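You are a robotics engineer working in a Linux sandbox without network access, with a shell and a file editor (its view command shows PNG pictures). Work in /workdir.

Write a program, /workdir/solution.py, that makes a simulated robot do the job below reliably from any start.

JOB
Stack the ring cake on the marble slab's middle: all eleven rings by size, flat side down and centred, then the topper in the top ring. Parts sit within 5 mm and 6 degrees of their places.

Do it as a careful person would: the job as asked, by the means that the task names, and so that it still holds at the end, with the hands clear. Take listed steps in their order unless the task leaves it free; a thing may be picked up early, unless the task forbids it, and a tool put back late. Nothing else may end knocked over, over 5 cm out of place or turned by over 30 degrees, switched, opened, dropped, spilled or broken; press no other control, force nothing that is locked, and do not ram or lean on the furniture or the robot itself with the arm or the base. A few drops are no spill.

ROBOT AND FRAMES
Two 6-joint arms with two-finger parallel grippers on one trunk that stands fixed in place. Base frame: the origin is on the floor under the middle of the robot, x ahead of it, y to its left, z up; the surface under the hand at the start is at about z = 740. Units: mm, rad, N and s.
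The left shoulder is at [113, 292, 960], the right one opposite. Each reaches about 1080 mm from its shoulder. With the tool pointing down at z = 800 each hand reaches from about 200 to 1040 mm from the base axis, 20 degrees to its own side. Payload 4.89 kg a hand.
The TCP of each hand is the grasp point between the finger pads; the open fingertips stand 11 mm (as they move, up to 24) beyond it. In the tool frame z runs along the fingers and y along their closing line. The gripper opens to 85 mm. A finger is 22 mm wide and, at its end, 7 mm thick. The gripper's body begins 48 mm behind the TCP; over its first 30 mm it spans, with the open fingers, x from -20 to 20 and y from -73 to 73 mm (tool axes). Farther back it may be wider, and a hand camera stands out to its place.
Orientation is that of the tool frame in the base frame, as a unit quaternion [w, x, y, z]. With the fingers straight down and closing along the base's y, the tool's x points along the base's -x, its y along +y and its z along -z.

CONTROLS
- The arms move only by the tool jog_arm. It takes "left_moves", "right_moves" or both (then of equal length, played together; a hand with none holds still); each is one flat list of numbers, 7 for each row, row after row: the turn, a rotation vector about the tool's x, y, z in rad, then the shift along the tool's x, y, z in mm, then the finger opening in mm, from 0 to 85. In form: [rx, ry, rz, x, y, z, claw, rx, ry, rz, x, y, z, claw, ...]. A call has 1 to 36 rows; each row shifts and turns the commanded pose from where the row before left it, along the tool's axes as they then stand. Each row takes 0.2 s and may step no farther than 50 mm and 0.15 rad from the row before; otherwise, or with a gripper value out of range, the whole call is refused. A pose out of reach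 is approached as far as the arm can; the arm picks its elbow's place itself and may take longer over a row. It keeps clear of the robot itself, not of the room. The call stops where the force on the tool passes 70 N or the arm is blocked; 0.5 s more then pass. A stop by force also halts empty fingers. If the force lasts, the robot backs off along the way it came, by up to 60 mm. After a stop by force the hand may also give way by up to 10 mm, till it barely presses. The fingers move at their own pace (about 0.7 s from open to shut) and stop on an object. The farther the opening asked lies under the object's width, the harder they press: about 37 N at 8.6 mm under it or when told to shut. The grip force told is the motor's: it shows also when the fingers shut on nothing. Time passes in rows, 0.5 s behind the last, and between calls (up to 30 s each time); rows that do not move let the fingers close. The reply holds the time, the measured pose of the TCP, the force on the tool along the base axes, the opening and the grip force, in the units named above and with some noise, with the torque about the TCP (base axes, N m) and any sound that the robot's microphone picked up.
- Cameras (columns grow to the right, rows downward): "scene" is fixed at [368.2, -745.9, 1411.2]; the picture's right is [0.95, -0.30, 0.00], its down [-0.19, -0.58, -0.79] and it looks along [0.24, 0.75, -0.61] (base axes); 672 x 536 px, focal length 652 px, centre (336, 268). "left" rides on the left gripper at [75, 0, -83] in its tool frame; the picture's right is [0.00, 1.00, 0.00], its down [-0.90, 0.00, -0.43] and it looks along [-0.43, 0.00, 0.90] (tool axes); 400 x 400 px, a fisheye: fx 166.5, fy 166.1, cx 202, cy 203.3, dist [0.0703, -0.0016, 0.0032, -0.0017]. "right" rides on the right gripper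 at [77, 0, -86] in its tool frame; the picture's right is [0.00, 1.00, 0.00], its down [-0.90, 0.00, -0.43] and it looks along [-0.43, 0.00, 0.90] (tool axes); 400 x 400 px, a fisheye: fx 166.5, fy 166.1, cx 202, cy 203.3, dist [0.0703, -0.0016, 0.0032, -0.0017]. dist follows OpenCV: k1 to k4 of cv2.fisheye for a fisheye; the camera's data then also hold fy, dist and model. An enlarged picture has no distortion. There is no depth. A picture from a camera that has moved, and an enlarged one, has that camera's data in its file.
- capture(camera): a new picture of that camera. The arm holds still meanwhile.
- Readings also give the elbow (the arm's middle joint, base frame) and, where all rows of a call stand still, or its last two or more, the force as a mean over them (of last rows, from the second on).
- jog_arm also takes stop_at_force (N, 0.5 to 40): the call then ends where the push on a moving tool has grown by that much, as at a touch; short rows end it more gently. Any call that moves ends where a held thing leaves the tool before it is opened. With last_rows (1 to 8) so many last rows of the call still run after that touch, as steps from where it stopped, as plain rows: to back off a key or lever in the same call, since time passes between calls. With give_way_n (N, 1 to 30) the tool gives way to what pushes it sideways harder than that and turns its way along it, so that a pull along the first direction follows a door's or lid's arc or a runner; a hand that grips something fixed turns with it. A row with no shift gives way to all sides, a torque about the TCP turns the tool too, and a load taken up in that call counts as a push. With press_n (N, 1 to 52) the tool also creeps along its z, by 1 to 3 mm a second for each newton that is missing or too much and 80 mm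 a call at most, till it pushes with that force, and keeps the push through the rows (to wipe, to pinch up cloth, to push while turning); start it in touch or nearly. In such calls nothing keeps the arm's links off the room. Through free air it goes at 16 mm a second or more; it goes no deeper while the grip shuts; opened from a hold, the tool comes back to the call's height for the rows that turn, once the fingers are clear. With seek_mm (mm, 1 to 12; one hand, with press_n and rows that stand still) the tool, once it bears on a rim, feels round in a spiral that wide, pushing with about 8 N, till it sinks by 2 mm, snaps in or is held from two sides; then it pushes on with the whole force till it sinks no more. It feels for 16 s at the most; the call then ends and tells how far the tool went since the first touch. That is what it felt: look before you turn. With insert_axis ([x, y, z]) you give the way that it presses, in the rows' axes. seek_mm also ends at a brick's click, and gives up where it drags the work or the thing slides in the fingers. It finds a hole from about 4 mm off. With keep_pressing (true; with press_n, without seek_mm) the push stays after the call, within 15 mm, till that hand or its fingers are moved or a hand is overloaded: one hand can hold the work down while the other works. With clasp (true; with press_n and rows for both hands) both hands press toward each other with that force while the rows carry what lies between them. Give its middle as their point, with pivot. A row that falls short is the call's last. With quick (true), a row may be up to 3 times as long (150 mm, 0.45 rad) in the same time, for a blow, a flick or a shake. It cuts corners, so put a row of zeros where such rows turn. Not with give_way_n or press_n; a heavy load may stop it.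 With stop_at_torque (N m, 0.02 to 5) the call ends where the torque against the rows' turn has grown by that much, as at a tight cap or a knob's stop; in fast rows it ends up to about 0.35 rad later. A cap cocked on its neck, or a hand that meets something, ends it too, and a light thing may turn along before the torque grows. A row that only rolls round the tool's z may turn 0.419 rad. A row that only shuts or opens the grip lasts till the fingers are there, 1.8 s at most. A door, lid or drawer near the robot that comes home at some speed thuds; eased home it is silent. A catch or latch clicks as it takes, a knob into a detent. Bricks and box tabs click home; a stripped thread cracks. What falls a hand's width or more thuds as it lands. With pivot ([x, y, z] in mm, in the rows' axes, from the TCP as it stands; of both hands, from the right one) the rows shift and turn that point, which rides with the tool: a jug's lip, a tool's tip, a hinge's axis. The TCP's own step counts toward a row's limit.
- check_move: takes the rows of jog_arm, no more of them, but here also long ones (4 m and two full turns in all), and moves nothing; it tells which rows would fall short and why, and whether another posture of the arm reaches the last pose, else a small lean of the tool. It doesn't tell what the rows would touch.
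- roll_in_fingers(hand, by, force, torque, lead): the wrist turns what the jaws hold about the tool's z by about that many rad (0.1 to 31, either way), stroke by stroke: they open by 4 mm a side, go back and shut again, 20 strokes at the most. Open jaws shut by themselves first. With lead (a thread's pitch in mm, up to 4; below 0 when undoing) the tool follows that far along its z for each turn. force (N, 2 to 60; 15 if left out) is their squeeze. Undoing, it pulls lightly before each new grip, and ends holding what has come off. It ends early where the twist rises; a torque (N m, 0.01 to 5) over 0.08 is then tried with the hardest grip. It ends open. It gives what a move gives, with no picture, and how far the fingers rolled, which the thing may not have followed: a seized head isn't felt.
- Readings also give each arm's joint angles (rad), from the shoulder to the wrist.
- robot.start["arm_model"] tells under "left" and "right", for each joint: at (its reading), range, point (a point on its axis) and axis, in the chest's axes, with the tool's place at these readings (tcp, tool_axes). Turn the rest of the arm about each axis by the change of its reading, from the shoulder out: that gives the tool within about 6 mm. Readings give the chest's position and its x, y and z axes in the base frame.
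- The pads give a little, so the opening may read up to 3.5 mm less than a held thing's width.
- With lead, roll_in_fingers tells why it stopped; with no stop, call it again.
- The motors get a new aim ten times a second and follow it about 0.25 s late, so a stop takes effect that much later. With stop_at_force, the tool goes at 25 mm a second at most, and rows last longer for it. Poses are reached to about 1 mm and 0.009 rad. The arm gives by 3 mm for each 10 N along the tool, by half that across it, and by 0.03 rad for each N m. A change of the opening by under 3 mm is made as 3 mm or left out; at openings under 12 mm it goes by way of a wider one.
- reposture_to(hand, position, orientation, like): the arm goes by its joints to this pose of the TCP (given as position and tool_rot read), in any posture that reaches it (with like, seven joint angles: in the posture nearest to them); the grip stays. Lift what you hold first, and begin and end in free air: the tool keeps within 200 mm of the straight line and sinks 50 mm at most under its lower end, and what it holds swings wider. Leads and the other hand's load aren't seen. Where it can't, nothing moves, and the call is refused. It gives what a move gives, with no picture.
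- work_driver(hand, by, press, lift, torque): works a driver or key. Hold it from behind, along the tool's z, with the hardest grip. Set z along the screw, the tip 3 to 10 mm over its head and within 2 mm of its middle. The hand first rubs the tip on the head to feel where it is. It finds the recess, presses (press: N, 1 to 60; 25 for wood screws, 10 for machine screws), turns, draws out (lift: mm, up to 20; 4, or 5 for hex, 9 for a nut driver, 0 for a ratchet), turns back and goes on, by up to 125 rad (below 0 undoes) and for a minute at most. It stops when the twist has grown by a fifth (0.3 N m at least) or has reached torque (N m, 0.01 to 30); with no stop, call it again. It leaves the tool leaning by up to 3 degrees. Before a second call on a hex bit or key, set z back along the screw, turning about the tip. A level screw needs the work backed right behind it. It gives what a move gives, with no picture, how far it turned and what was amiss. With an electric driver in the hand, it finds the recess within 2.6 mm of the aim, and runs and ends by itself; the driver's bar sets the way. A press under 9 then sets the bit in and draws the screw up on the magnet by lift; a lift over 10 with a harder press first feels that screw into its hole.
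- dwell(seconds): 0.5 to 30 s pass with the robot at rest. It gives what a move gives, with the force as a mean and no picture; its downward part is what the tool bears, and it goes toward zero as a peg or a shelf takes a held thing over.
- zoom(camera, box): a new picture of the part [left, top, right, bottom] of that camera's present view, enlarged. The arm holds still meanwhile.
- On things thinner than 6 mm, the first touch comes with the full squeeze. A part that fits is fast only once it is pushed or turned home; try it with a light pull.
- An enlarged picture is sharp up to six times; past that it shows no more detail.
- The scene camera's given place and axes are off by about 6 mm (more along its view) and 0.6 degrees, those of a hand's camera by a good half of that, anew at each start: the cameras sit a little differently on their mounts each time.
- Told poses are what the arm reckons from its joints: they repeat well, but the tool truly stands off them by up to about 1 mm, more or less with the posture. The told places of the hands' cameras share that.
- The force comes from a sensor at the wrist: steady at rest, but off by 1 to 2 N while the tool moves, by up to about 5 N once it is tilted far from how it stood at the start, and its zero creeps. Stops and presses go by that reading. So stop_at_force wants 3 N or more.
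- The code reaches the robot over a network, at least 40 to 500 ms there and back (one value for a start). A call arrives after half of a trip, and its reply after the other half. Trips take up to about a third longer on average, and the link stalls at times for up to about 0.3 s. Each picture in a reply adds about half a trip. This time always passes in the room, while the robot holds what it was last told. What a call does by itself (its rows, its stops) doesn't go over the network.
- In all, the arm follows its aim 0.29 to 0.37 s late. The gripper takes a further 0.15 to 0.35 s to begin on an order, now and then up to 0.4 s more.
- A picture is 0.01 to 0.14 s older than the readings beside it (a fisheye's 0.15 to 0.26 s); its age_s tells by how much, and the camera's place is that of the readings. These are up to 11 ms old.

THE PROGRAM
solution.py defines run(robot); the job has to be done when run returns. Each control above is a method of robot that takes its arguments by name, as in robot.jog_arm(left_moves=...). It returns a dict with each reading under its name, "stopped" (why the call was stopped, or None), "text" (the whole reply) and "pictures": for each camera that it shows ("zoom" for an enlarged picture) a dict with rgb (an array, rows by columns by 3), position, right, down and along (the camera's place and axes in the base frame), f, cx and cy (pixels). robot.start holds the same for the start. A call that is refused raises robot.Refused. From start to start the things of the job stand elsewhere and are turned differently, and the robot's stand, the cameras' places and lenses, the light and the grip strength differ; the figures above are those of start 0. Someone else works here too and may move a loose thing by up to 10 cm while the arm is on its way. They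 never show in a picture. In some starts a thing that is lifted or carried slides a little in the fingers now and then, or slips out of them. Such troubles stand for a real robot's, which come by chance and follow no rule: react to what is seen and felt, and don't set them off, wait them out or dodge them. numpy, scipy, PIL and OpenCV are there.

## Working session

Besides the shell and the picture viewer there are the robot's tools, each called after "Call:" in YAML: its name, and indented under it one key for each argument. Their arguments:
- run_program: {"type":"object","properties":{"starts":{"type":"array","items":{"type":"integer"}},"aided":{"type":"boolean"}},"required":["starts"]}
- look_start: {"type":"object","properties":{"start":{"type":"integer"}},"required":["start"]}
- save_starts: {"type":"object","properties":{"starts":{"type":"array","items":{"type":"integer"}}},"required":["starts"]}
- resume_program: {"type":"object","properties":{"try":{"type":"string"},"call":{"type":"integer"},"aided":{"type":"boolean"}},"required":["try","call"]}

Start 0 reads:
clock: 0.0
left_position: [618.9, 504.9, 1005.9]
left_tool_rot: [0.0, 0.0, 1.0, 0.0]
left_ft_force: [0.0, 0.0, 0.0]
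left_moment: [0.0, 0.0, 0.0]
left_gripper_width: 85.1
left_finger_force: 0.1
left_joint angles: [-0.391, 0.187, 0.0, 1.721, 1.908, 1.571, -0.391]
left_elbow: [135.9, 444.0, 1378.2]
right_position: [559.5, -36.1, 1037.3]
right_tool_rot: [0.0, 0.0, 1.0, 0.0]
right_ft_force: [0.0, 0.0, 0.0]
right_moment: [0.0, 0.0, 0.0]
right_gripper_width: 85.1
right_finger_force: 0.0
right_joint angles: [0.442, 0.318, 0.0, 1.47, 1.787, 1.571, 0.442]
right_elbow: [177.0, -357.0, 1364.1]
chest position: [-0.1, -0.0, 959.9]
chest axes: [[1.0, 0.0, 0.0], [0.0, 1.0, 0.0], [0.0, 0.0, 1.0]]
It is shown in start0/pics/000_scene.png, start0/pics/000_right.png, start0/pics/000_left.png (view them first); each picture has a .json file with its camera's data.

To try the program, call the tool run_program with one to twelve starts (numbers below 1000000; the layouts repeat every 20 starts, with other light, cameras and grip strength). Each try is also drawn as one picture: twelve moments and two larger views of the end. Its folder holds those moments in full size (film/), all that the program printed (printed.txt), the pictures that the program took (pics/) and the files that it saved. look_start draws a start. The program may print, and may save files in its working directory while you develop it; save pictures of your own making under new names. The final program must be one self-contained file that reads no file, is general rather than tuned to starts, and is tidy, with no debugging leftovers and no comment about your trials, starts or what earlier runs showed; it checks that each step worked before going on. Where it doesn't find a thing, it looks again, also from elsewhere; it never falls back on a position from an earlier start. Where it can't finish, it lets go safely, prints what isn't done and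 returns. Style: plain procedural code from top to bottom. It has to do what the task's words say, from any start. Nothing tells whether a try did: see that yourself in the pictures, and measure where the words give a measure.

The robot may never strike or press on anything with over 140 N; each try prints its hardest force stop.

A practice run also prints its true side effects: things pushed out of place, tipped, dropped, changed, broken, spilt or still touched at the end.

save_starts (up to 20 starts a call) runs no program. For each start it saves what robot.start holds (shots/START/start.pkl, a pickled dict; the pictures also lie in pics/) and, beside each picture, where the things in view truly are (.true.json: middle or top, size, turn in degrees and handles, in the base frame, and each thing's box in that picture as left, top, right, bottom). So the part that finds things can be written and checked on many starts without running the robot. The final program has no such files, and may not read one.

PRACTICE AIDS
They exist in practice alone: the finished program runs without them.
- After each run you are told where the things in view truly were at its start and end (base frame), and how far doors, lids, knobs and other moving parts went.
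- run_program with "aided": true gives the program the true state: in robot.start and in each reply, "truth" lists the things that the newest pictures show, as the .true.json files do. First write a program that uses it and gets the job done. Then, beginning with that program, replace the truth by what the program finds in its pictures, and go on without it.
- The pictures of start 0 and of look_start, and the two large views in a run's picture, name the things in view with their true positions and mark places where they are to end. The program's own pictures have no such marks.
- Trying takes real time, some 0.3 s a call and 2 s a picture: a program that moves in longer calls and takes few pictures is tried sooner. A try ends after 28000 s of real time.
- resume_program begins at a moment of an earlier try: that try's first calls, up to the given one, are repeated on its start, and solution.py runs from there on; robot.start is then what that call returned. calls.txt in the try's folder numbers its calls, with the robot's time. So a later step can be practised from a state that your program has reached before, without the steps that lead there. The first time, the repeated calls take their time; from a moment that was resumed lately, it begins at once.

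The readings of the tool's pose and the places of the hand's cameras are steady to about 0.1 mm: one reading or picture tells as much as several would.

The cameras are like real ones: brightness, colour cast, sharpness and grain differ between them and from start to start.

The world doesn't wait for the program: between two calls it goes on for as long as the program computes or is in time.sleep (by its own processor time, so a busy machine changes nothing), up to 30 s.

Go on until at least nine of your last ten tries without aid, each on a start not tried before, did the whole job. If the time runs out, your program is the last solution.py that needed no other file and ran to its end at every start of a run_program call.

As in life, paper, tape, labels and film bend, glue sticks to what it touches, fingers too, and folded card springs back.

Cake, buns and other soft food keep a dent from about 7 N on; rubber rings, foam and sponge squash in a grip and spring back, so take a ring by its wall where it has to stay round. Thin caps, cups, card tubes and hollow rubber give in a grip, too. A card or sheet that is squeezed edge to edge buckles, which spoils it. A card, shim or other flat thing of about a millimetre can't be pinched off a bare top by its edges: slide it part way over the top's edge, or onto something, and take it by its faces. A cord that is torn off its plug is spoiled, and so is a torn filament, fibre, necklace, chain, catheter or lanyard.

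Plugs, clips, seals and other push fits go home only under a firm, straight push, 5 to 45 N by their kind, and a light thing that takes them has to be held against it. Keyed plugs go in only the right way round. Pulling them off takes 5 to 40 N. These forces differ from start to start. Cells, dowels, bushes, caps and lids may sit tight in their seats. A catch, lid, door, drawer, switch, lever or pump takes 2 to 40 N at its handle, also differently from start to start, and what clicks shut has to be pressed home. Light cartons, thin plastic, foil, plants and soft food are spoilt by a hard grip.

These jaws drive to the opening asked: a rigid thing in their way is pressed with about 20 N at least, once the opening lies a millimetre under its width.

```bash
cd /workdir; ls -laR . | head -50; cat start0/pics/*.json; nproc; free -g; python3 -c "import numpy, scipy, cv2, PIL; print(numpy.__version__, scipy.__version__, cv2.__version__, PIL.__version__)"
```

```text
.:
total 16
drwxr-xr-x  4 agent agent 4096 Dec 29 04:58 .
drwxr-xr-x 22 root  root  4096 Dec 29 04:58 ..
drwxr-xr-x  2 agent agent 4096 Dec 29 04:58 pics
drwxr-xr-x  3 agent agent 4096 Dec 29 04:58 start0

./pics:
total 8
drwxr-xr-x 2 agent agent 4096 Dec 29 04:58 .
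drwxr-xr-x 4 agent agent 4096 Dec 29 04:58 ..

./start0:
total 12
drwxr-xr-x 3 agent agent 4096 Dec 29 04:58 .
drwxr-xr-x 4 agent agent 4096 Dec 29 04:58 ..
drwxr-xr-x 2 agent agent 4096 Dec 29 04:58 pics

./start0/pics:
total 960
drwxr-xr-x 2 agent agent   4096 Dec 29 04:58 .
drwxr-xr-x 3 agent agent   4096 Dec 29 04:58 ..
-rw-r--r-- 1 agent agent    270 Jan  1  1970 000_left.json
-rw-r--r-- 1 agent agent 228026 Jan  1  1970 000_left.png
-rw-r--r-- 1 agent agent    271 Jan  1  1970 000_right.json
-rw-r--r-- 1 agent agent 214404 Jan  1  1970 000_right.png
-rw-r--r-- 1 agent agent    197 Jan  1  1970 000_scene.json
-rw-r--r-- 1 agent agent 513222 Jan  1  1970 000_scene.png
{"position": [543.3, 505.5, 1088.5], "right": [0.0005, 1.0, 0.0005], "down": [0.9026, -0.0006, 0.4305], "along": [0.4305, 0.0002, -0.9026], "f": 166.5, "cx": 202.0, "cy": 203.3, "fy": 166.1, "dist": [0.0703, -0.0016, 0.0032, -0.0017], "model": "fisheye", "age_s": 0.216}{"position": [482.9, -36.9, 1123.5], "right": [0.0002, 1.0, -0.0009], "down": [0.9026, 0.0002, 0.4304], "along": [0.4304, -0.0009, -0.9026], "f": 166.5, "cx": 202.0, "cy": 203.3, "fy": 166.1, "dist": [0.0703, -0.0016, 0.0032, -0.0017], "model": "fisheye", "age_s": 0.201}{"position": [368.2, -745.9, 1411.2], "right": [0.9532, -0.3024, 0.0], "down": [-0.1851, -0.5835, -0.7907], "along": [0.2391, 0.7537, -0.6122], "f": 652.1, "cx": 336.0, "cy": 268.0, "age_s": 0.052}2
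               total        used        free      shared  buff/cache   available
Mem:               3           0           3           0           0           3
Swap:              0           0           0
2.3.5 1.16.1 4.12.0 12.3.0
```

View /workdir/start0/pics/000_scene.png

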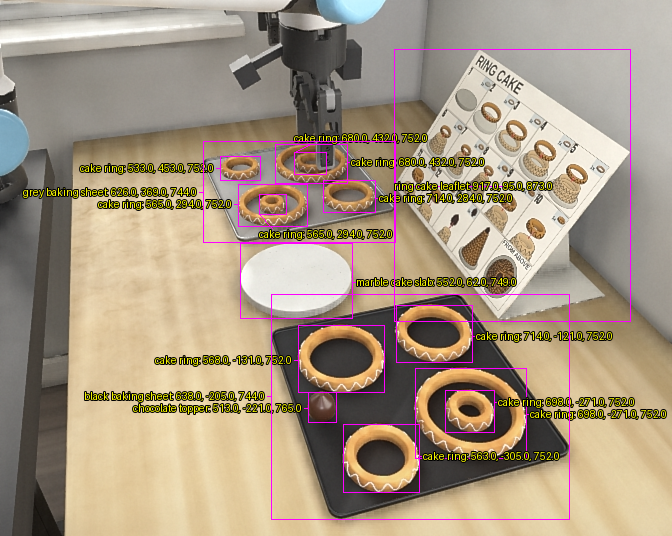

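View /workdir/start0/pics/000_right.png

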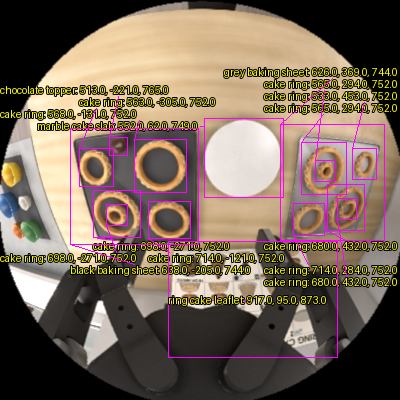

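View /workdir/start0/pics/000_left.png

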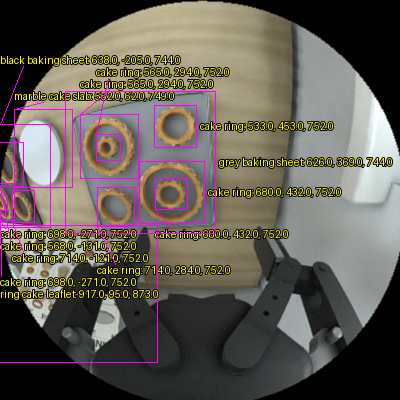

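Call:
save_starts:
  starts: [0,1,2,3,4,5,6,7,8,9,10,11,12,13,14,15,16,17,18,19]

```text
shots/0: start.pkl, pics/000_scene.true.json, pics/000_right.true.json, pics/000_left.true.json
shots/1: start.pkl, pics/000_scene.true.json, pics/000_right.true.json, pics/000_left.true.json
shots/2: start.pkl, pics/000_scene.true.json, pics/000_right.true.json, pics/000_left.true.json
shots/3: start.pkl, pics/000_scene.true.json, pics/000_right.true.json, pics/000_left.true.json
shots/4: start.pkl, pics/000_scene.true.json, pics/000_right.true.json, pics/000_left.true.json
shots/5: start.pkl, pics/000_scene.true.json, pics/000_right.true.json, pics/000_left.true.json
shots/6: start.pkl, pics/000_scene.true.json, pics/000_right.true.json, pics/000_left.true.json
shots/7: start.pkl, pics/000_scene.true.json, pics/000_right.true.json, pics/000_left.true.json
shots/8: start.pkl, pics/000_scene.true.json, pics/000_right.true.json, pics/000_left.true.json
shots/9: start.pkl, pics/000_scene.true.json, pics/000_right.true.json, pics/000_left.true.json
shots/10: start.pkl, pics/000_scene.true.json, pics/000_right.true.json, pics/000_left.true.json
shots/11: start.pkl, pics/000_scene.true.json, pics/000_right.true.json, pics/000_left.true.json
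shots/12: start.pkl, pics/000_scene.true.json, pics/000_right.true.json, pics/000_left.true.json
shots/13: start.pkl, pics/000_scene.true.json, pics/000_right.true.json, pics/000_left.true.json
shots/14: start.pkl, pics/000_scene.true.json, pics/000_right.true.json, pics/000_left.true.json
shots/15: start.pkl, pics/000_scene.true.json, pics/000_right.true.json, pics/000_left.true.json
shots/16: start.pkl, pics/000_scene.true.json, pics/000_right.true.json, pics/000_left.true.json
shots/17: start.pkl, pics/000_scene.true.json, pics/000_right.true.json, pics/000_left.true.json
shots/18: start.pkl, pics/000_scene.true.json, pics/000_right.true.json, pics/000_left.true.json
shots/19: start.pkl, pics/000_scene.true.json, pics/000_right.true.json, pics/000_left.true.json
```

```bash
cd /workdir; ls -R shots/0; cat shots/0/pics/000_scene.true.json; echo; python3 -c "
import pickle
d=pickle.load(open('shots/0/start.pkl','rb'))
for k,v in d.items():
    if k=='pictures':
        for c,p in v.items():
            print(c,{a:(b if a!='rgb' else b.shape) for a,b in p.items()})
    else: print(k,repr(v))
"
```

```text
shots/0:
pics
start.pkl

shots/0/pics:
000_left.json
000_left.png
000_left.true.json
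000_right.json
000_right.png
000_right.true.json
000_scene.json
000_scene.png
000_scene.true.json
{"time_s": 0.0, "things": [{"name": "marble cake slab", "centre": [552.0, 62.0, 749.0], "size": [180.0, 180.0, 18.0], "yaw": -91.0, "tilt": 0, "foot_top_z": [740.0, 758.0], "box": [240, 243, 352, 318]}, {"name": "cake ring", "centre": [680.0, 432.0, 752.0], "size": [150.0, 150.0, 16.0], "yaw": 94.0, "tilt": 0, "foot_top_z": [744.0, 760.0], "box": [275, 144, 347, 183]}, {"name": "cake ring", "centre": [698.0, -271.0, 752.0], "size": [140.0, 140.0, 16.0], "yaw": 130.0, "tilt": 0, "foot_top_z": [744.0, 760.0], "box": [415, 368, 526, 458]}, {"name": "cake ring", "centre": [565.0, 294.0, 752.0], "size": [130.0, 130.0, 16.0], "yaw": 174.0, "tilt": 0, "foot_top_z": [744.0, 760.0], "box": [238, 184, 307, 226]}, {"name": "cake ring", "centre": [568.0, -131.0, 752.0], "size": [120.0, 120.0, 16.0], "yaw": -150.0, "tilt": 0, "foot_top_z": [744.0, 760.0], "box": [298, 325, 384, 392]}, {"name": "cake ring", "centre": [714.0, -121.0, 752.0], "size": [110.0, 110.0, 16.0], "yaw": -110.0, "tilt": 0, "foot_top_z": [744.0, 760.0], "box": [396, 305, 472, 362]}, {"name": "cake ring", "centre": [714.0, 284.0, 752.0], "size": [100.0, 100.0, 16.0], "yaw": -66.0, "tilt": 0, "foot_top_z": [744.0, 760.0], "box": [323, 180, 375, 212]}, {"name": "cake ring", "centre": [563.0, -305.0, 752.0], "size": [90.0, 90.0, 16.0], "yaw": -30.0, "tilt": 0, "foot_top_z": [744.0, 760.0], "box": [343, 424, 419, 492]}, {"name": "cake ring", "centre": [533.0, 453.0, 752.0], "size": [80.0, 80.0, 16.0], "yaw": 14.0, "tilt": 0, "foot_top_z": [744.0, 760.0], "box": [220, 156, 260, 180]}, {"name": "cake ring", "centre": [680.0, 432.0, 752.0], "size": [70.0, 70.0, 16.0], "yaw": 54.0, "tilt": 0, "foot_top_z": [744.0, 760.0], "box":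 [294, 152, 326, 174]}, {"name": "cake ring", "centre": [698.0, -271.0, 752.0], "size": [60.0, 60.0, 16.0], "yaw": 90.0, "tilt": 0, "foot_top_z": [744.0, 760.0], "box": [445, 390, 494, 432]}, {"name": "cake ring", "centre": [565.0, 294.0, 752.0], "size": [50.0, 50.0, 16.0], "yaw": 134.0, "tilt": 0, "foot_top_z": [744.0, 760.0], "box": [259, 194, 286, 214]}, {"name": "chocolate topper", "centre": [513.0, -221.0, 765.0], "size": [36.0, 36.0, 43.0], "yaw": 90.0, "tilt": 0, "foot_top_z": [744.0, 787.0], "box": [308, 392, 336, 422]}, {"name": "grey baking sheet", "centre": [626.0, 369.0, 744.0], "size": [320.0, 310.0, 9.0], "yaw": -86.0, "tilt": 0, "foot_top_z": [740.0, 749.0], "box": [203, 141, 395, 242]}, {"name": "black baking sheet", "centre": [638.0, -205.0, 744.0], "size": [320.0, 310.0, 9.0], "yaw": -90.0, "tilt": 0, "foot_top_z": [740.0, 749.0], "box": [271, 294, 569, 519]}, {"name": "ring cake leaflet", "centre": [917.0, 95.0, 873.0], "size": [420.0, 193.0, 265.0], "yaw": -89.0, "tilt": 0, "foot_top_z": [740.0, 1005.0], "box": [394, 49, 630, 321]}]}
stopped None
text 'clock: 0.0\nleft_position: [618.9, 504.9, 1005.9]\nleft_tool_rot: [0.0, 0.0, 1.0, 0.0]\nleft_ft_force: [0.0, 0.0, 0.0]\nleft_moment: [0.0, 0.0, 0.0]\nleft_gripper_width: 85.1\nleft_finger_force: 0.1\nleft_joint angles: [-0.391, 0.187, 0.0, 1.721, 1.908, 1.571, -0.391]\nleft_elbow: [135.9, 444.0, 1378.2]\nright_position: [559.5, -36.1, 1037.3]\nright_tool_rot: [0.0, 0.0, 1.0, 0.0]\nright_ft_force: [0.0, 0.0, 0.0]\nright_moment: [0.0, 0.0, 0.0]\nright_gripper_width: 85.1\nright_finger_force: 0.0\nright_joint angles: [0.442, 0.318, 0.0, 1.47, 1.787, 1.571, 0.442]\nright_elbow: [177.0, -357.0, 1364.1]\nchest position: [-0.1, -0.0, 959.9]\nchest axes: [[1.0, 0.0, 0.0], [0.0, 1.0, 0.0], [0.0, 0.0, 1.0]]'
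clock 0.0
left_position [618.9, 504.9, 1005.9]
left_tool_rot [0.0, 0.0, 1.0, 0.0]
left_ft_force [0.0, 0.0, 0.0]
left_moment [0.0, 0.0, 0.0]
left_gripper_width 85.1
left_finger_force 0.1
left_joint angles [-0.391, 0.187, 0.0, 1.721, 1.908, 1.571, -0.391]
left_elbow [135.9, 444.0, 1378.2]
right_position [559.5, -36.1, 1037.3]
right_tool_rot [0.0, 0.0, 1.0, 0.0]
right_ft_force [0.0, 0.0, 0.0]
right_moment [0.0, 0.0, 0.0]
right_gripper_width 85.1
right_finger_force 0.0
right_joint angles [0.442, 0.318, 0.0, 1.47, 1.787, 1.571, 0.442]
right_elbow [177.0, -357.0, 1364.1]
chest position [-0.1, -0.0, 959.9]
chest axes [[1.0, 0.0, 0.0], [0.0, 1.0, 0.0], [0.0, 0.0, 1.0]]
scene {'position': array([ 368.2, -745.9, 1411.2]), 'right': array([ 0.9532, -0.3024,  0.    ]), 'down': array([-0.1851, -0.5835, -0.7907]), 'along': array([ 0.2391,  0.7537, -0.6122]), 'f': 652.1, 'cx': 336.0, 'cy': 268.0, 'age_s': 0.052, 'rgb': (536, 672, 3)}
right {'position': array([ 482.9,  -36.9, 1123.5]), 'right': array([ 2.e-04,  1.e+00, -9.e-04]), 'down': array([9.026e-01, 2.000e-04, 4.304e-01]), 'along': array([ 4.304e-01, -9.000e-04, -9.026e-01]), 'f': 166.5, 'cx': 202.0, 'cy': 203.3, 'fy': 166.1, 'dist': array([ 0.0703, -0.0016,  0.0032, -0.0017]), 'model': 'fisheye', 'age_s': 0.201, 'rgb': (400, 400, 3)}
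left {'position': array([ 543.3,  505.5, 1088.5]), 'right': array([5.e-04, 1.e+00, 5.e-04]), 'down': array([ 9.026e-01, -6.000e-04,  4.305e-01]), 'along': array([ 4.305e-01,  2.000e-04, -9.026e-01]), 'f': 166.5, 'cx': 202.0, 'cy': 203.3, 'fy': 166.1, 'dist': array([ 0.0703, -0.0016,  0.0032, -0.0017]), 'model': 'fisheye', 'age_s': 0.216, 'rgb': (400, 400, 3)}
arm_model {'left': {'at': [-0.39026, 0.1871, 0.0, 1.72037, 1.90799, 1.57132, -0.3906], 'range': [[-2.96706, 2.96706], [-1.65806, 1.95477], [0.0, 0.0], [0.03491, 2.86234], [-1.15192, 4.76475], [-2.96706, 2.96706], [-3.05433, 3.05433]], 'point': [[60.0, 420.0, 0.0], [112.5, 292.4, 0.0], [112.5, 292.4, 0.0], [135.8, 443.6, 417.6], [477.9, 584.3, 288.1], [526.2, 466.9, 288.1], [618.8, 505.0, 188.1]], 'axis': [[0.0, 0.0, -1.0], [-0.3803, 0.9248, 0.0], [0.0, 0.0, 0.0], [-0.3803, 0.9248, 0.0], [0.3803, -0.9248, 0.0], [0.9248, 0.3803, 0.0005], [-0.0003, -0.0006, 1.0]], 'slides': [False, False, False, False, False, False, False], 'tcp': [618.8, 505.0, 46.1], 'tool_axes': [[-1.0, 0.0005, -0.0003], [0.0005, 1.0, 0.0006], [0.0003, 0.0006, -1.0]]}, 'right': {'at': [0.44122, 0.31782, 0.0, 1.46974, 1.78739, 1.57149, 0.44139], 'range': [[-2.96706, 2.96706], [-1.65806, 1.95477], [0.0, 0.0], [0.03491, 2.86234], [-1.15192, 4.76475], [-2.96706, 2.96706], [-3.05433, 3.05433]], 'point': [[60.0, -420.0, 0.0], [1.1, -295.2, 0.0], [1.1, -295.2, 0.0], [177.1, -357.0, 403.7], [523.2, -193.5, 319.4], [469.0, -78.6, 319.4], [559.4, -36.0, 219.4]], 'axis': [[0.0, 0.0, 1.0], [-0.4271, 0.9042, 0.0], [0.0, 0.0, 0.0], [-0.4271, 0.9042, 0.0], [0.4271, -0.9042, 0.0], [-0.9042, -0.4271, 0.0001], [0.0001, -0.0006, -1.0]], 'slides': [False, False, False, False, False, False, False], 'tcp': [559.5, -36.1, 77.3], 'tool_axes': [[-1.0, 0.0001, -0.0001], [0.0001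, 1.0, -0.0006], [0.0001, -0.0006, -1.0]]}}
```

```bash
cd /workdir; python3 -c "
from PIL import Image
for part in range(4):
    W=Image.new('RGB',(672*3,536*2))
    for i in range(5):
        s=part*5+i
        W.paste(Image.open(f'shots/{s}/pics/000_scene.png'),((i%3)*672,(i//3)*536))
    W.save(f'pics/m{part}.png')
"
```

```text
(no output)
```

View /workdir/pics/m0.png

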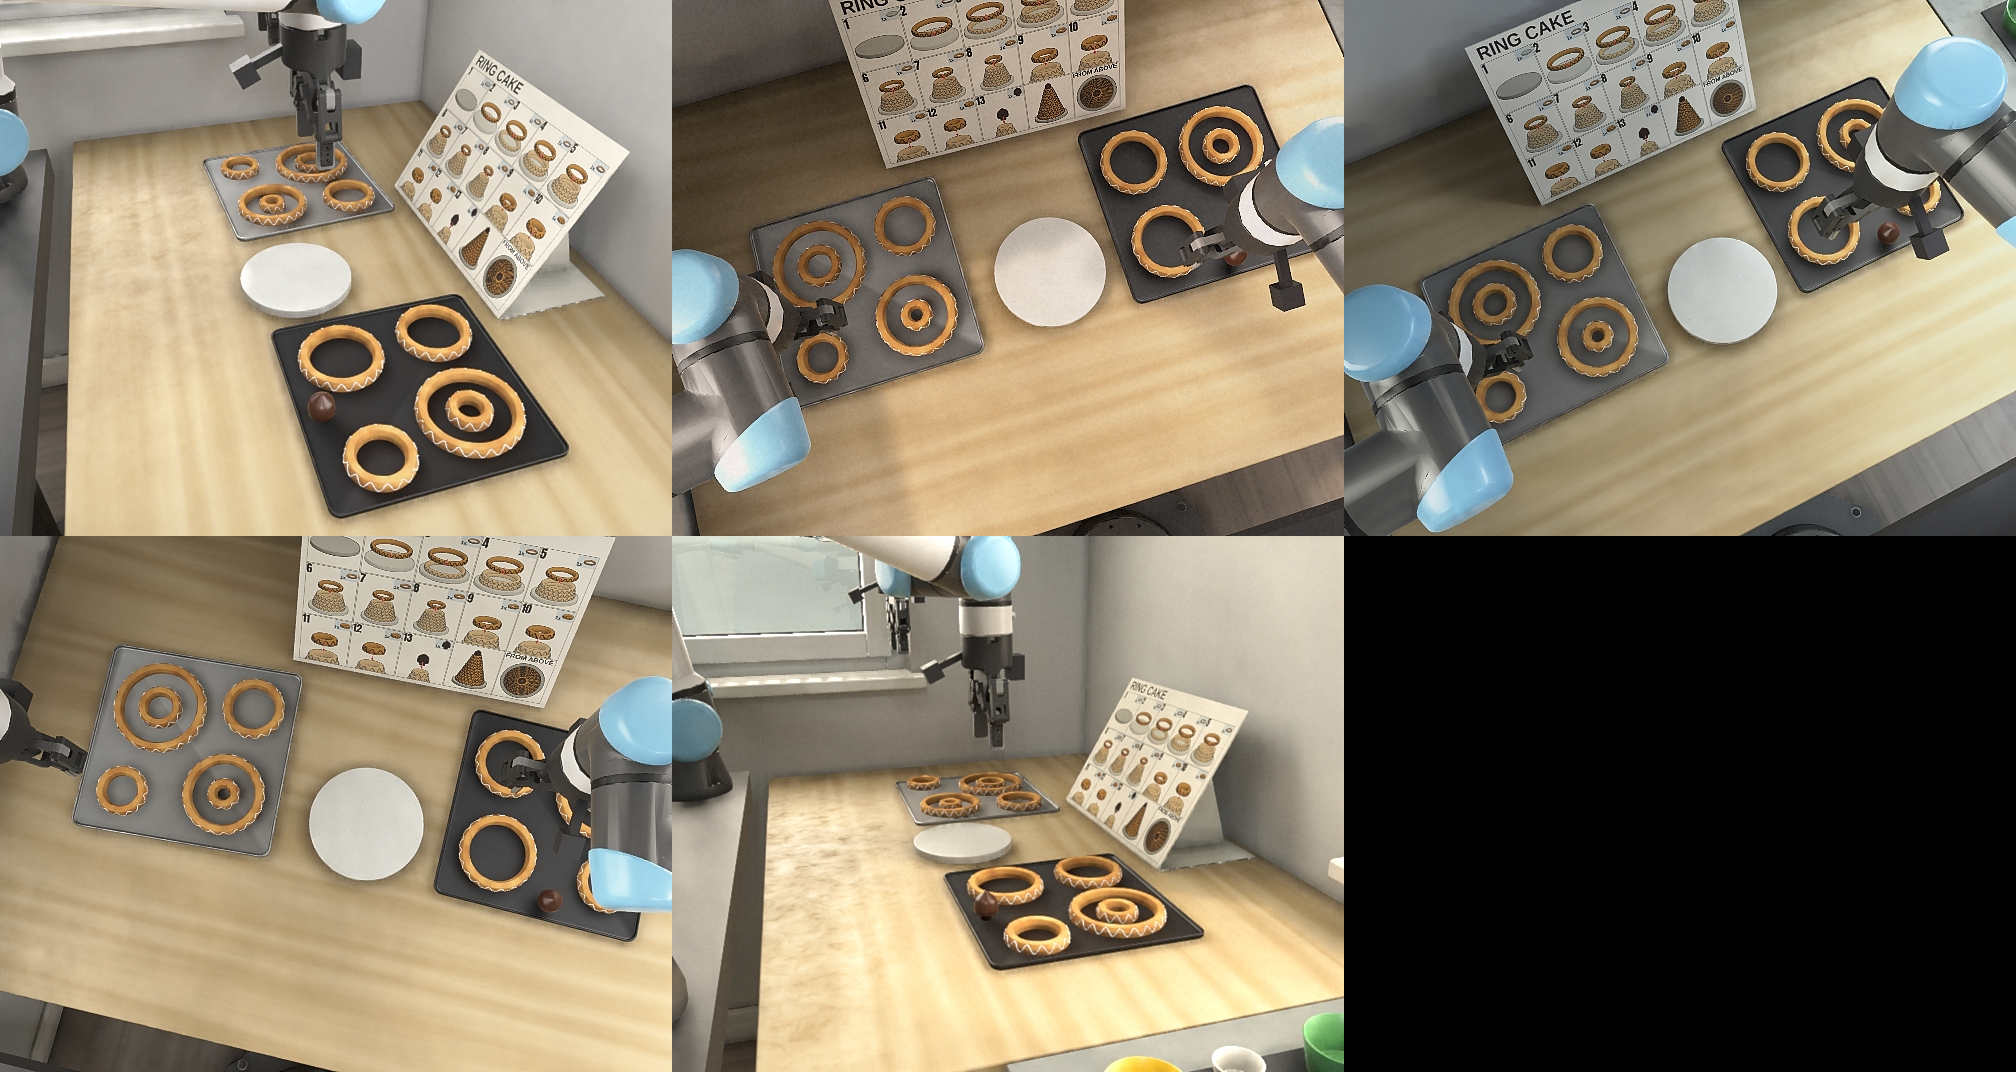

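```bash
cd /workdir; python3 -c "
import json,pickle
for s in range(20):
    d=pickle.load(open(f'shots/{s}/start.pkl','rb'))
    T={}
    for c in ['scene','left','right']:
        for t in json.load(open(f'shots/{s}/pics/000_{c}.true.json'))['things']:
            T[(t['name'],t['size'][0])]=t
    print(s,'L',d['left_position'],'R',d['right_position'],'cam',d['pictures']['scene']['position'],d['pictures']['scene']['f'], d['chest position'])
    print('   ',' '.join(f\"{k[0].split()[-1][:4] if 'ring'!=k[0][-4:] else ''}{int(k[1])}:{int(t['centre'][0])},{int(t['centre'][1])}\"+(f\",z{int(t['foot_top_z'][0])}-{int(t['foot_top_z'][1])}\" if 'slab' in k[0] or k[1] in (150,36) else '')+(f\",T{t['tilt']}\" if t['tilt'] else '')+(f\",y{int(t['yaw'])}\" if k[1]>200 else '') for k,t in T.items()))
"
```

```text
0 L [618.9, 504.9, 1005.9] R [559.5, -36.1, 1037.3] cam [ 368.2 -745.9 1411.2] 652.1 [-0.1, -0.0, 959.9]
    slab180:552,62,z740-758 150:680,432,z744-760 140:698,-271 130:565,294 120:568,-131 110:714,-121 100:714,284 90:563,-305 80:533,453 70:680,432 60:698,-271 50:565,294 topp36:513,-221,z744-787 shee320:626,369,y-86 shee320:638,-205,y-90 leaf420:917,95,y-89
1 L [587.0, 369.2, 1024.9] R [535.8, -163.7, 1035.2] cam [ 413.8  143.  1854.4] 695.3 [-0.0, -0.2, 960.1]
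    slab180:626,20,z740-758 150:746,375,z744-760 140:748,-321 130:622,245 120:618,-181 110:764,-171 100:770,225 90:613,-355 80:600,405 70:746,375 60:748,-321 50:622,245 topp36:563,-271,z744-787 shee320:688,315,y-90 shee320:688,-255,y-90
2 L [564.6, 327.7, 1038.3] R [536.0, -163.1, 1088.9] cam [ 359.8  159.8 1846.2] 689.1 [-0.1, 0.1, 960.1]
    slab180:599,-29,z740-758 150:742,319,z744-760 140:748,-371 130:619,188 120:618,-231 110:764,-221 100:767,169 90:613,-405 80:597,366 70:742,319 60:748,-371 50:619,188 topp36:563,-321,z744-787 shee320:684,258,y-90 shee320:688,-305,y-90
3 L [556.6, 418.9, 1057.1] R [664.0, -189.2, 1018.2] cam [ 416.2   28.5 1877.8] 728.3 [-0.1, 0.1, 959.8]
    slab180:622,24,z740-758 150:736,392,z744-760 140:750,-330 130:619,255 120:624,-187 110:770,-181 100:768,243 90:614,-361 80:588,414 70:736,392 60:750,-330 50:619,255 topp36:566,-275,z744-787 shee320:692,-263,y-91 shee320:681,329,y-87 leaf420:967,-6,y-89
4 L [489.5, 346.0, 1084.7] R [547.9, -119.3, 992.3] cam [  275.3 -1174.2  1239.4] 736.3 [-0.1, -0.1, 960.1]
    slab180:549,81,z740-758 150:700,439,z744-760 140:698,-271 130:576,309 120:568,-131 110:714,-121 100:723,289 90:563,-305 80:552,495 70:700,439 60:698,-271 50:576,309 topp36:513,-221,z744-787 shee320:638,-205,y-90 shee320:642,379,y-90
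5 L [585.9, 256.5, 1028.1] R [607.2, -220.3, 1065.7] cam [  199.9 -1046.9  1657.6] 736.3 [-0.0, -0.2, 959.9]
    slab180:592,-10,z740-758 150:746,325,z744-760 140:743,-375 130:622,195 120:619,-230 110:765,-226 100:770,175 90:607,-404 80:600,355 70:746,325 60:743,-375 50:622,195 topp36:560,-318,z744-787 shee320:688,265,y-90 shee320:686,-307,y-92
6 L [698.5, 354.9, 1043.7] R [602.2, -149.5, 1079.5] cam [ 451.4  276.3 1817. ] 639.7 [0.1, 0.1, 959.8]
    slab180:751,-24,z740-758 150:845,339,z744-760 140:848,-371 130:718,213 120:718,-231 110:864,-221 100:883,178 90:713,-405 80:677,380 70:845,339 60:848,-371 50:718,213 topp36:663,-321,z744-787 shee320:786,281,y-92 shee320:788,-305,y-90
7 L [603.2, 245.6, 1012.8] R [623.1, -251.6, 1004.9] cam [ 356.9 -110.6 1876.3] 642.7 [0.2, -0.0, 960.1]
    slab180:546,-78,z740-758 150:695,290,z744-760 140:698,-421 130:574,157 120:568,-281 110:714,-271 100:723,140 90:563,-455 80:549,316 70:695,290 60:698,-421 50:574,157 topp36:513,-371,z744-787 shee320:639,228,y-89 shee320:638,-355,y-90 leaf420:918,-148,y-91
8 L [675.6, 313.8, 982.2] R [572.2, -190.8, 1081.4] cam [ 333.1  168.3 1830.7] 697.8 [0.1, 0.3, 960.2]
    slab180:583,-69,z740-758 150:739,286,z744-760 140:747,-428 130:625,148 120:621,-284 110:767,-279 100:774,139 90:611,-458 80:581,298 70:739,286 60:747,-428 50:625,148 topp36:563,-373,z744-787 shee320:686,222,y-86 shee320:689,-360,y-92
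9 L [666.4, 273.7, 1002.7] R [683.8, -253.9, 1012.2] cam [ 274.9 -134.5 1807.8] 668.7 [0.1, 0.1, 960.0]
    slab180:635,-14,z740-758 150:746,325,z744-760 140:730,-383 130:622,195 120:615,-230 110:762,-236 100:770,175 90:592,-402 80:600,355 70:746,325 60:730,-383 50:622,195 topp36:551,-313,z744-787 shee320:688,265,y-90 shee320:677,-311,y-96 leaf420:974,37,y-87
10 L [592.5, 371.2, 1067.2] R [536.8, -161.6, 1007.0] cam [ 485.3   92.4 1863.5] 672.6 [0.0, 0.1, 959.8]
    slab180:733,70,z740-758 150:837,442,z744-760 140:848,-271 130:719,307 120:718,-131 110:864,-121 100:883,279 90:713,-305 80:690,466 70:837,442 60:848,-271 50:719,307 topp36:663,-221,z744-787 shee320:788,-205,y-90 shee320:782,379,y-88
11 L [533.0, 172.6, 1035.4] R [642.3, -230.6, 1031.2] cam [ 468.2  205.7 1835.6] 627.2 [0.1, 0.0, 959.9]
    slab180:607,-71,z740-758 150:796,275,z744-760 140:797,-414 130:672,145 120:665,-276 110:811,-264 100:820,125 90:663,-450 80:650,305 70:796,275 60:797,-414 50:672,145 topp36:611,-367,z744-787 shee320:736,-349,y-89 shee320:738,215,y-90
12 L [613.8, 395.8, 1025.8] R [554.6, -81.1, 1000.3] cam [ 467.2  -82.3 1869.1] 625.8 [-0.1, 0.1, 960.1]
    slab180:657,41,z740-758 150:787,389,z744-760 140:786,-328 130:672,251 120:669,-177 110:815,-180 100:821,241 90:649,-350 80:638,419 70:787,389 60:786,-328 50:672,251 topp36:606,-262,z744-787 shee320:733,325,y-86 shee320:732,-257,y-95
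13 L [576.2, 307.4, 1061.5] R [634.4, -245.2, 1053.3] cam [ 304.2  -63.  1853.3] 665.8 [-0.1, -0.1, 959.8]
    slab180:606,-6,z740-758 150:695,326,z744-760 140:698,-371 130:567,199 120:568,-231 110:714,-221 100:715,175 90:563,-405 80:550,360 70:695,326 60:698,-371 50:567,199 topp36:513,-321,z744-787 shee320:638,-305,y-90 shee320:635,267,y-92 leaf420:914,-26,y-90
14 L [580.4, 307.2, 1084.7] R [596.8, -220.9, 1061.6] cam [ 317.4   59.8 1833. ] 677.0 [-0.1, 0.1, 960.0]
    slab180:575,-65,z740-758 150:698,272,z744-760 140:698,-421 130:572,143 120:568,-281 110:714,-271 100:740,118 90:563,-455 80:528,294 70:698,272 60:698,-421 50:572,143 topp36:513,-371,z744-787 shee320:638,-355,y-90 shee320:639,212,y-91 leaf420:935,-91,y-90
15 L [664.9, 329.2, 1004.9] R [587.0, -145.0, 1005.3] cam [ 508.4   58.4 1862.2] 668.8 [-0.1, 0.1, 960.1]
    slab180:745,39,z740-758 150:849,376,z744-760 140:848,-321 130:725,246 120:718,-181 110:864,-171 100:873,226 90:713,-355 80:703,406 70:849,376 60:848,-321 50:725,246 topp36:663,-271,z744-787 shee320:791,316,y-90 shee320:788,-255,y-90
16 L [636.5, 380.7, 995.2] R [550.3, -105.7, 1002.1] cam [ 248.7 -878.5 1106.4] 655.0 [-0.0, 0.1, 959.9]
    slab180:577,41,z740-758 150:696,384,z744-760 140:692,-332 130:568,258 120:568,-187 110:714,-183 100:715,233 90:556,-360 80:551,418 70:696,384 60:692,-332 50:568,258 topp36:509,-274,z744-787 shee320:636,326,y-92 shee320:635,-263,y-92 leaf420:918,8,y-88
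17 L [606.3, 256.4, 1013.8] R [691.3, -255.5, 1024.5] cam [ 545.6  272.2 1818.6] 611.7 [0.1, 0.2, 959.8]
    slab180:741,-19,z740-758 150:846,318,z744-760 140:848,-371 130:715,195 120:718,-231 110:864,-221 100:862,167 90:713,-405 80:702,356 70:846,318 60:848,-371 50:715,195 topp36:663,-321,z744-787 shee320:788,-305,y-90 shee320:785,262,y-93
18 L [610.8, 382.5, 1044.8] R [528.8, -186.4, 1005.1] cam [ 386.2 -199.2 1843.2] 642.9 [-0.1, 0.0, 960.1]
    slab180:622,-10,z740-758 150:759,323,z744-760 140:748,-371 130:635,193 120:618,-231 110:764,-221 100:783,174 90:613,-405 80:613,353 70:759,323 60:748,-371 50:635,193 topp36:563,-321,z744-787 shee320:688,-305,y-90 shee320:701,263,y-90
19 L [589.2, 426.3, 1030.1] R [544.7, -132.0, 999.4] cam [ 462.1  238.8 1834.4] 662.0 [-0.1, 0.1, 959.9]
    slab180:703,96,z740-758 150:796,425,z744-760 140:765,-280 130:672,295 120:665,-117 110:810,-136 100:820,275 90:626,-287 80:650,455 70:796,425 60:765,-280 50:672,295 topp36:594,-195,z744-787 shee320:719,-204,y-101 shee320:738,365,y-90
```

```bash
cd /workdir; cat > solution.py <<'EOF'
import numpy as np
def run(robot):
    r=robot.zoom(camera='scene',box=[390,40,640,320])
    print(r['text'])
    print({k:v for k,v in r['pictures']['zoom'].items() if k!='rgb'})
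    r=robot.zoom(camera='scene',box=[285,360,385,450])
    r=robot.zoom(camera='scene',box=[410,355,530,465])
    r=robot.zoom(camera='scene',box=[230,230,360,330])
    r=robot.zoom(camera='right',box=[60,120,200,260])
    print(r['text'])
    print({k:v for k,v in r['pictures']['zoom'].items() if k!='rgb'}, r['pictures']['zoom']['rgb'].shape)
    r=robot.zoom(camera='right',box=[100,100,300,300])
    print({k:v for k,v in r['pictures']['zoom'].items() if k!='rgb'}, r['pictures']['zoom']['rgb'].shape)
    r=robot.jog_arm(right_moves=[0,0,0,0,-40,40,85]*4)
    print(r['text']); print(r.keys(), r['pictures'].keys())
    r=robot.capture(camera='right')
    print(r['text']); print(r.keys(), r['pictures'].keys())
    r=robot.jog_arm(right_moves=[0,0,0,0,0,0,30]*4)
    print(r['text']); 
    r=robot.capture(camera='right')
    r=robot.zoom(camera='right',box=[100,100,300,300])
    r=robot.check_move(right_moves=[0,0,0,-400,0,0,30])
    print(r)
EOF
```

```text
(no output)
```

Call:
run_program:
  starts: [0]
  aided: true

```text
start 0: the program crashed; ended at 2 s after 7 calls; force stops 0; side effects: none; picture: runs/002_start0/film.png
truly, at the start (base frame, mm): marble cake slab middle [552.0, 62.0, 749.0], turned -91.0 degrees; cake ring middle [680.0, 432.0, 752.0], turned 94.0 degrees; cake ring middle [698.0, -271.0, 752.0], turned 130.0 degrees; cake ring middle [565.0, 294.0, 752.0], turned 174.0 degrees; cake ring middle [568.0, -131.0, 752.0], turned -150.0 degrees; cake ring middle [714.0, -121.0, 752.0], turned -110.0 degrees; cake ring middle [714.0, 284.0, 752.0], turned -66.0 degrees; cake ring middle [563.0, -305.0, 752.0], turned -30.0 degrees; cake ring middle [533.0, 453.0, 752.0], turned 14.0 degrees; cake ring middle [680.0,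 432.0, 752.0], turned 54.0 degrees; cake ring middle [698.0, -271.0, 752.0], turned 90.0 degrees; cake ring middle [565.0, 294.0, 752.0], turned 134.0 degrees; chocolate topper middle [513.0, -221.0, 765.0], turned 90.0 degrees; grey baking sheet middle [626.0, 369.0, 744.0], turned -86.0 degrees; black baking sheet middle [638.0, -205.0, 744.0], turned -90.0 degrees; ring cake leaflet middle [917.0, 95.0, 873.0], turned -89.0 degrees
truly, at the end (base frame, mm): marble cake slab middle [552.0, 62.0, 749.0], turned -91.0 degrees; cake ring middle [680.0, 432.0, 752.0], turned 94.0 degrees; cake ring middle [698.0, -271.0, 752.0], turned 130.0 degrees; cake ring middle [565.0, 294.0, 752.0], turned 174.0 degrees; cake ring middle [568.0, -131.0, 752.0], turned -150.0 degrees; cake ring middle [714.0, -121.0, 752.0], turned -110.0 degrees; cake ring middle [714.0, 284.0, 752.0], turned -66.0 degrees; cake ring middle [563.0, -305.0, 752.0], turned -30.0 degrees; cake ring middle [533.0, 453.0, 752.0], turned 14.0 degrees; cake ring middle [680.0, 432.0, 752.0], turned 54.0 degrees; cake ring middle [698.0, -271.0, 752.0], turned 90.0 degrees; cake ring middle [565.0, 294.0, 752.0], turned 134.0 degrees; chocolate topper middle [513.0, -221.0, 765.0], turned 90.0 degrees; grey baking sheet middle [626.0, 369.0, 744.0], turned -86.0 degrees; black baking sheet middle [638.0, -205.0, 744.0], turned -90.0 degrees; ring cake leaflet middle [917.0, 95.0, 873.0], turned -89.0 degrees
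1.91 times; it has an f, cx and cy of its own
{'position': array([ 368.2, -745.9, 1411.2]), 'right': array([ 0.9532, -0.3024,  0.    ]), 'down': array([-0.1851, -0.5835, -0.7907]), 'along': array([ 0.2391,  0.7537, -0.6122]), 'f': 1248.2, 'cx': 28.8, 'cy': 436.5, 'age_s': 0.029}
2.09 times; it has an f, cx and cy of its own
{'position': array([ 482.9,  -36.9, 1123.5]), 'right': array([ 2.e-04,  1.e+00, -9.e-04]), 'down': array([9.026e-01, 2.000e-04, 4.304e-01]), 'along': array([ 4.304e-01, -9.000e-04, -9.026e-01]), 'f': 348.1, 'cx': 404.0, 'cy': 241.7, 'age_s': 0.199} (400, 400, 3)
{'position': array([ 482.9,  -36.9, 1123.5]), 'right': array([ 2.e-04,  1.e+00, -9.e-04]), 'down': array([9.026e-01, 1.000e-04, 4.304e-01]), 'along': array([ 4.304e-01, -9.000e-04, -9.026e-01]), 'f': 265.9, 'cx': 204.9, 'cy': 208.0, 'age_s': 0.196} (400, 400, 3)
Traceback (most recent call last):
  File "solution.py", line 14, in run
    r=robot.jog_arm(right_moves=[0,0,0,0,-40,40,85]*4)
Refused: row 1 steps farther than a row can; nothing moved
```

```bash
cd /workdir; ls -R runs/002_start0; cat runs/002_start0/calls.txt; python3 -c "
from PIL import Image
import glob
fs=sorted(glob.glob('runs/002_start0/pics/*zoom*.png'))
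print(fs,[Image.open(f).size for f in fs])
W=Image.new('RGB',(672*3,536*2))
for i,f in enumerate(fs[:6]):
    W.paste(Image.open(f),((i%3)*672,(i//3)*536))
W.save('pics/a.png')
"
```

```text
runs/002_start0:
calls.txt
film
film.png
pics
printed.txt
solution.py

runs/002_start0/film:
00_0s.png
01_0s.png
02_0s.png
03_0s.png
04_0s.png
05_0s.png
06_2s.png
07_2s.png
08_2s.png
09_2s.png
10_2s.png
11_2s.png

runs/002_start0/pics:
000_left.json
000_left.png
000_right.json
000_right.png
000_scene.json
000_scene.png
001_zoom.json
001_zoom.png
002_zoom.json
002_zoom.png
003_zoom.json
003_zoom.png
004_zoom.json
004_zoom.png
005_zoom.json
005_zoom.png
006_zoom.json
006_zoom.png
1 0.1 s zoom
2 0.3 s zoom
3 0.6 s zoom
4 0.8 s zoom
5 1.0 s zoom
6 1.3 s zoom
['runs/002_start0/pics/001_zoom.png', 'runs/002_start0/pics/002_zoom.png', 'runs/002_start0/pics/003_zoom.png', 'runs/002_start0/pics/004_zoom.png', 'runs/002_start0/pics/005_zoom.png', 'runs/002_start0/pics/006_zoom.png'] [(672, 536), (672, 536), (672, 536), (672, 536), (400, 400), (400, 400)]
```

View /workdir/pics/a.png

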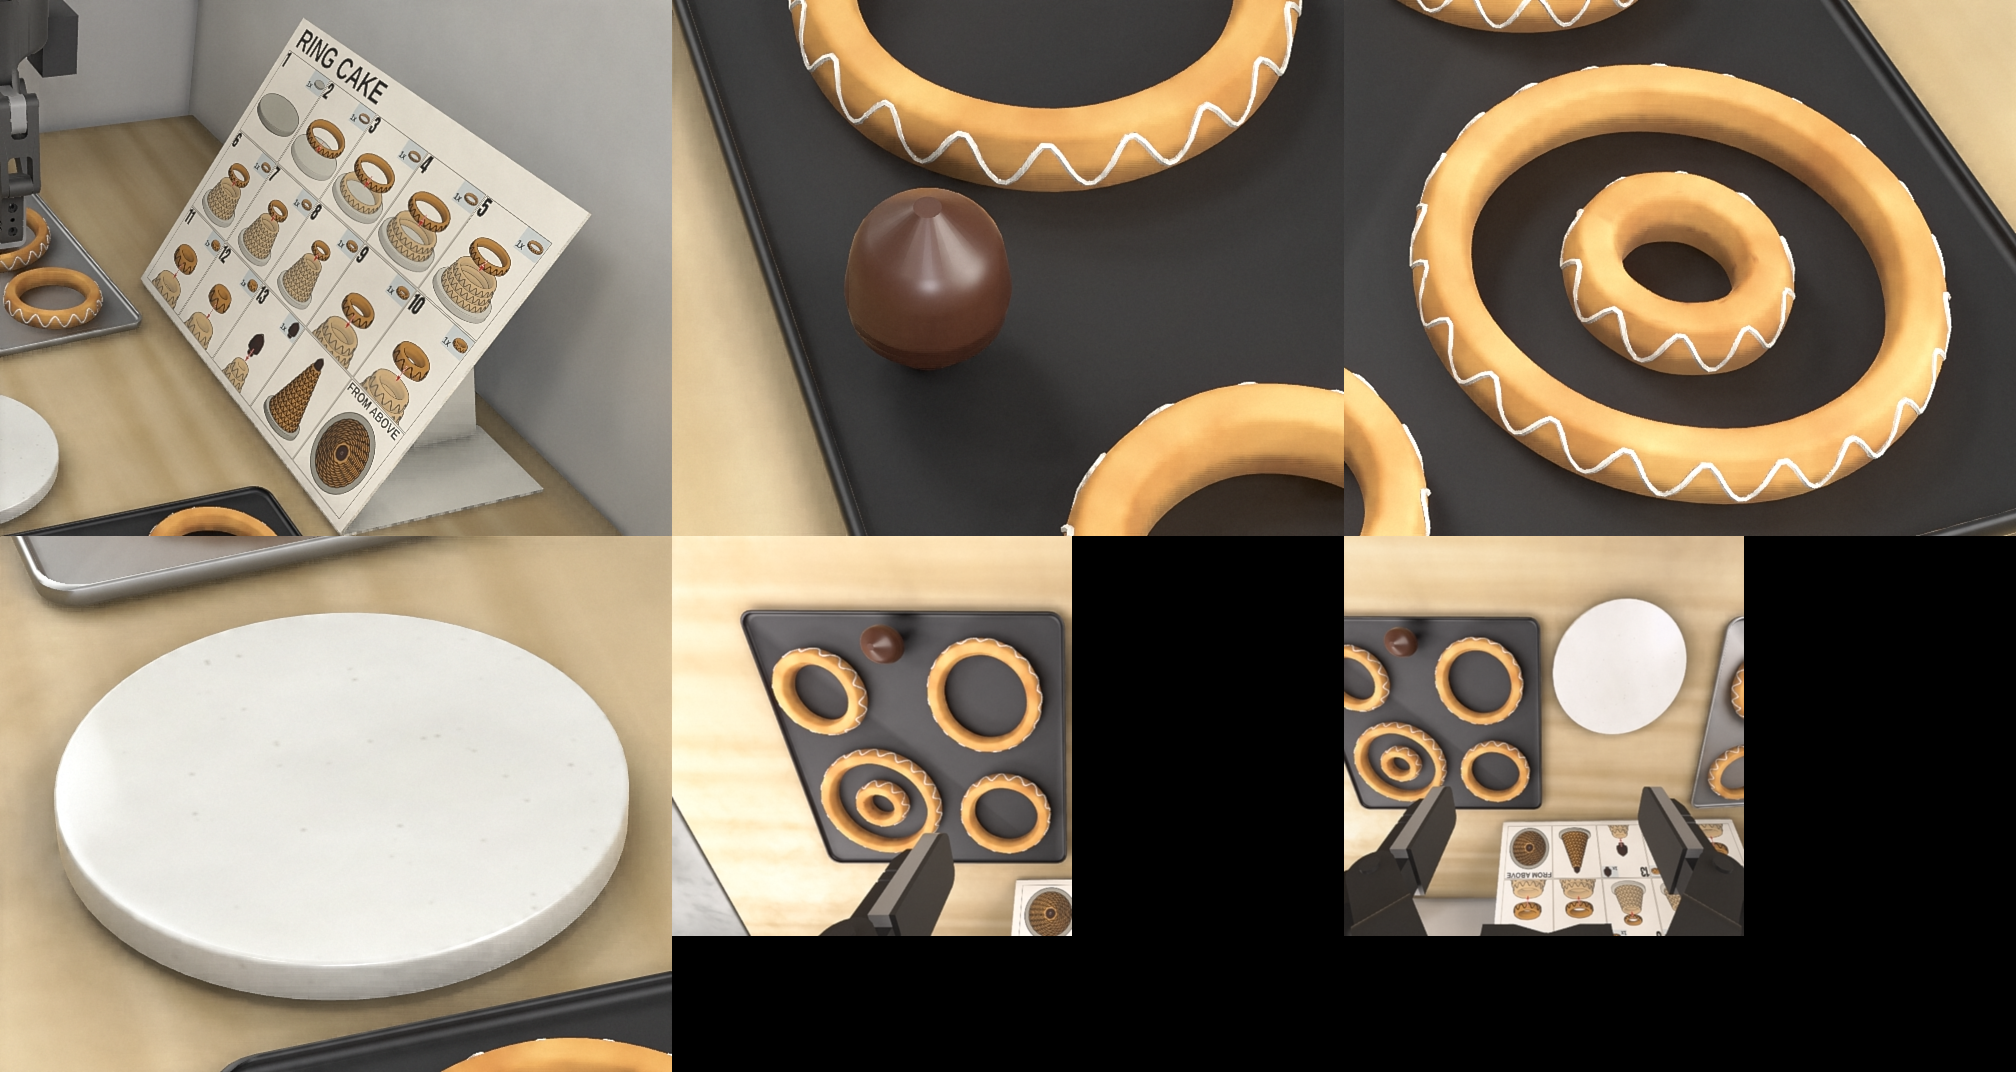

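```bash
cd /workdir; cat > base.py <<'EOF'
import numpy as np
from scipy.spatial.transform import Rotation as Rot
S={}
def note(r):
    for k,v in r.items():
        if k not in ('pictures',): S[k]=v
    return r
def pose(h):
    w,x,y,z=S[h+'_tool_rot']
    return np.array(S[h+'_position'],float),Rot.from_quat([x,y,z,w]).as_matrix()
def down(yaw=0.):
    return Rot.from_euler('z',yaw).as_matrix()@np.diag([-1.,1,-1])
def rows(p0,R0,p1,R1,g,step=40,turn=0.14):
    rv=Rot.from_matrix(R0.T@R1).as_rotvec()
    n=int(max(1,np.ceil(np.linalg.norm(p1-p0)/step),np.ceil(np.linalg.norm(rv)/turn)))
    out=[];R=R0
    for i in range(n):
        out+=list(rv/n)+list(R.T@((p1-p0)/n))+[g]
        R=R@Rot.from_rotvec(rv/n).as_matrix()
    return [float(v) for v in out]
def go(robot,h,p,R,g,step=40,**kw):
    p0,R0=pose(h)
    r=note(robot.jog_arm(**{h+'_moves':rows(p0,R0,np.array(p,float),R,g,step)},**kw))
    p2,R2=pose(h)
    print(h,'go',np.round(p,1),'err',np.round(p2-p,1),np.round(Rot.from_matrix(R2@R.T).as_rotvec(),4),'w',S[h+'_gripper_width'],'F',S[h+'_finger_force'],S[h+'_ft_force'],S[h+'_moment'],'t',S['clock'],r['stopped'],list(r['pictures']))
    return r
def grip(robot,h,g):
    r=note(robot.jog_arm(**{h+'_moves':[0,0,0,0,0,0,g]}))
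    print(h,'grip',g,'w',S[h+'_gripper_width'],'F',S[h+'_finger_force'],S[h+'_ft_force'],S[h+'_moment'],S[h+'_position'],'t',S['clock'],r['stopped'])
    return r
EOF
cat base.py > solution.py; cat >> solution.py <<'EOF'
def run(robot):
    note(robot.start)
    h='right'
    r=go(robot,h,[420,-60,850],down(),85); print(r['text'])
    for g in (85,60,40,30,16):
        grip(robot,h,g)
        go(robot,h,[420,-60,772],down(),g)
        r=go(robot,h,[420,-60,745],down(),g,step=2,stop_at_force=4); print(r['text'])
        r=note(robot.dwell(seconds=0.5)); print(r['text'])
        go(robot,h,[420,-60,790],down(),g)
    go(robot,h,[420,-60,850],down(),85)
    # topper from the side
    R=down()@Rot.from_euler('y',0.0).as_matrix()
    go(robot,h,[440,-221,800],down(),85)
    r=robot.capture(camera=h)
    r=robot.zoom(camera=h,box=[150,220,250,320])
    go(robot,h,[440,-221,850],down(),85)
    # ring 120 at 568,-131
    go(robot,h,[568,-131-52,850],down(),40)
    r=robot.capture(camera=h)
    go(robot,h,[568,-131-52,772],down(),36)
    r=robot.capture(camera=h)
    for g in (30,26,22,19,16,13):
        grip(robot,h,g)
    r=robot.capture(camera=h)
    r=note(robot.dwell(seconds=0.5)); print(r['text'])
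    go(robot,h,[568,-131-52,830],down(),13)
    r=note(robot.dwell(seconds=1)); print(r['text'])
    r=robot.capture(camera=h); print([t for t in r['truth'] if t['size'][0]==120] if isinstance(r['truth'],list) else r['truth'])
    r=robot.zoom(camera='scene',box=[280,260,400,380])
    go(robot,h,[568,-131-52,776],down(),13)
    r=go(robot,h,[568,-131-52,765],down(),13,step=1,stop_at_force=3); print(r['text'])
    grip(robot,h,36)
    go(robot,h,[568,-131-52,900],down(),36)
    r=robot.zoom(camera='scene',box=[280,300,400,410])
EOF
```

```text
(no output)
```

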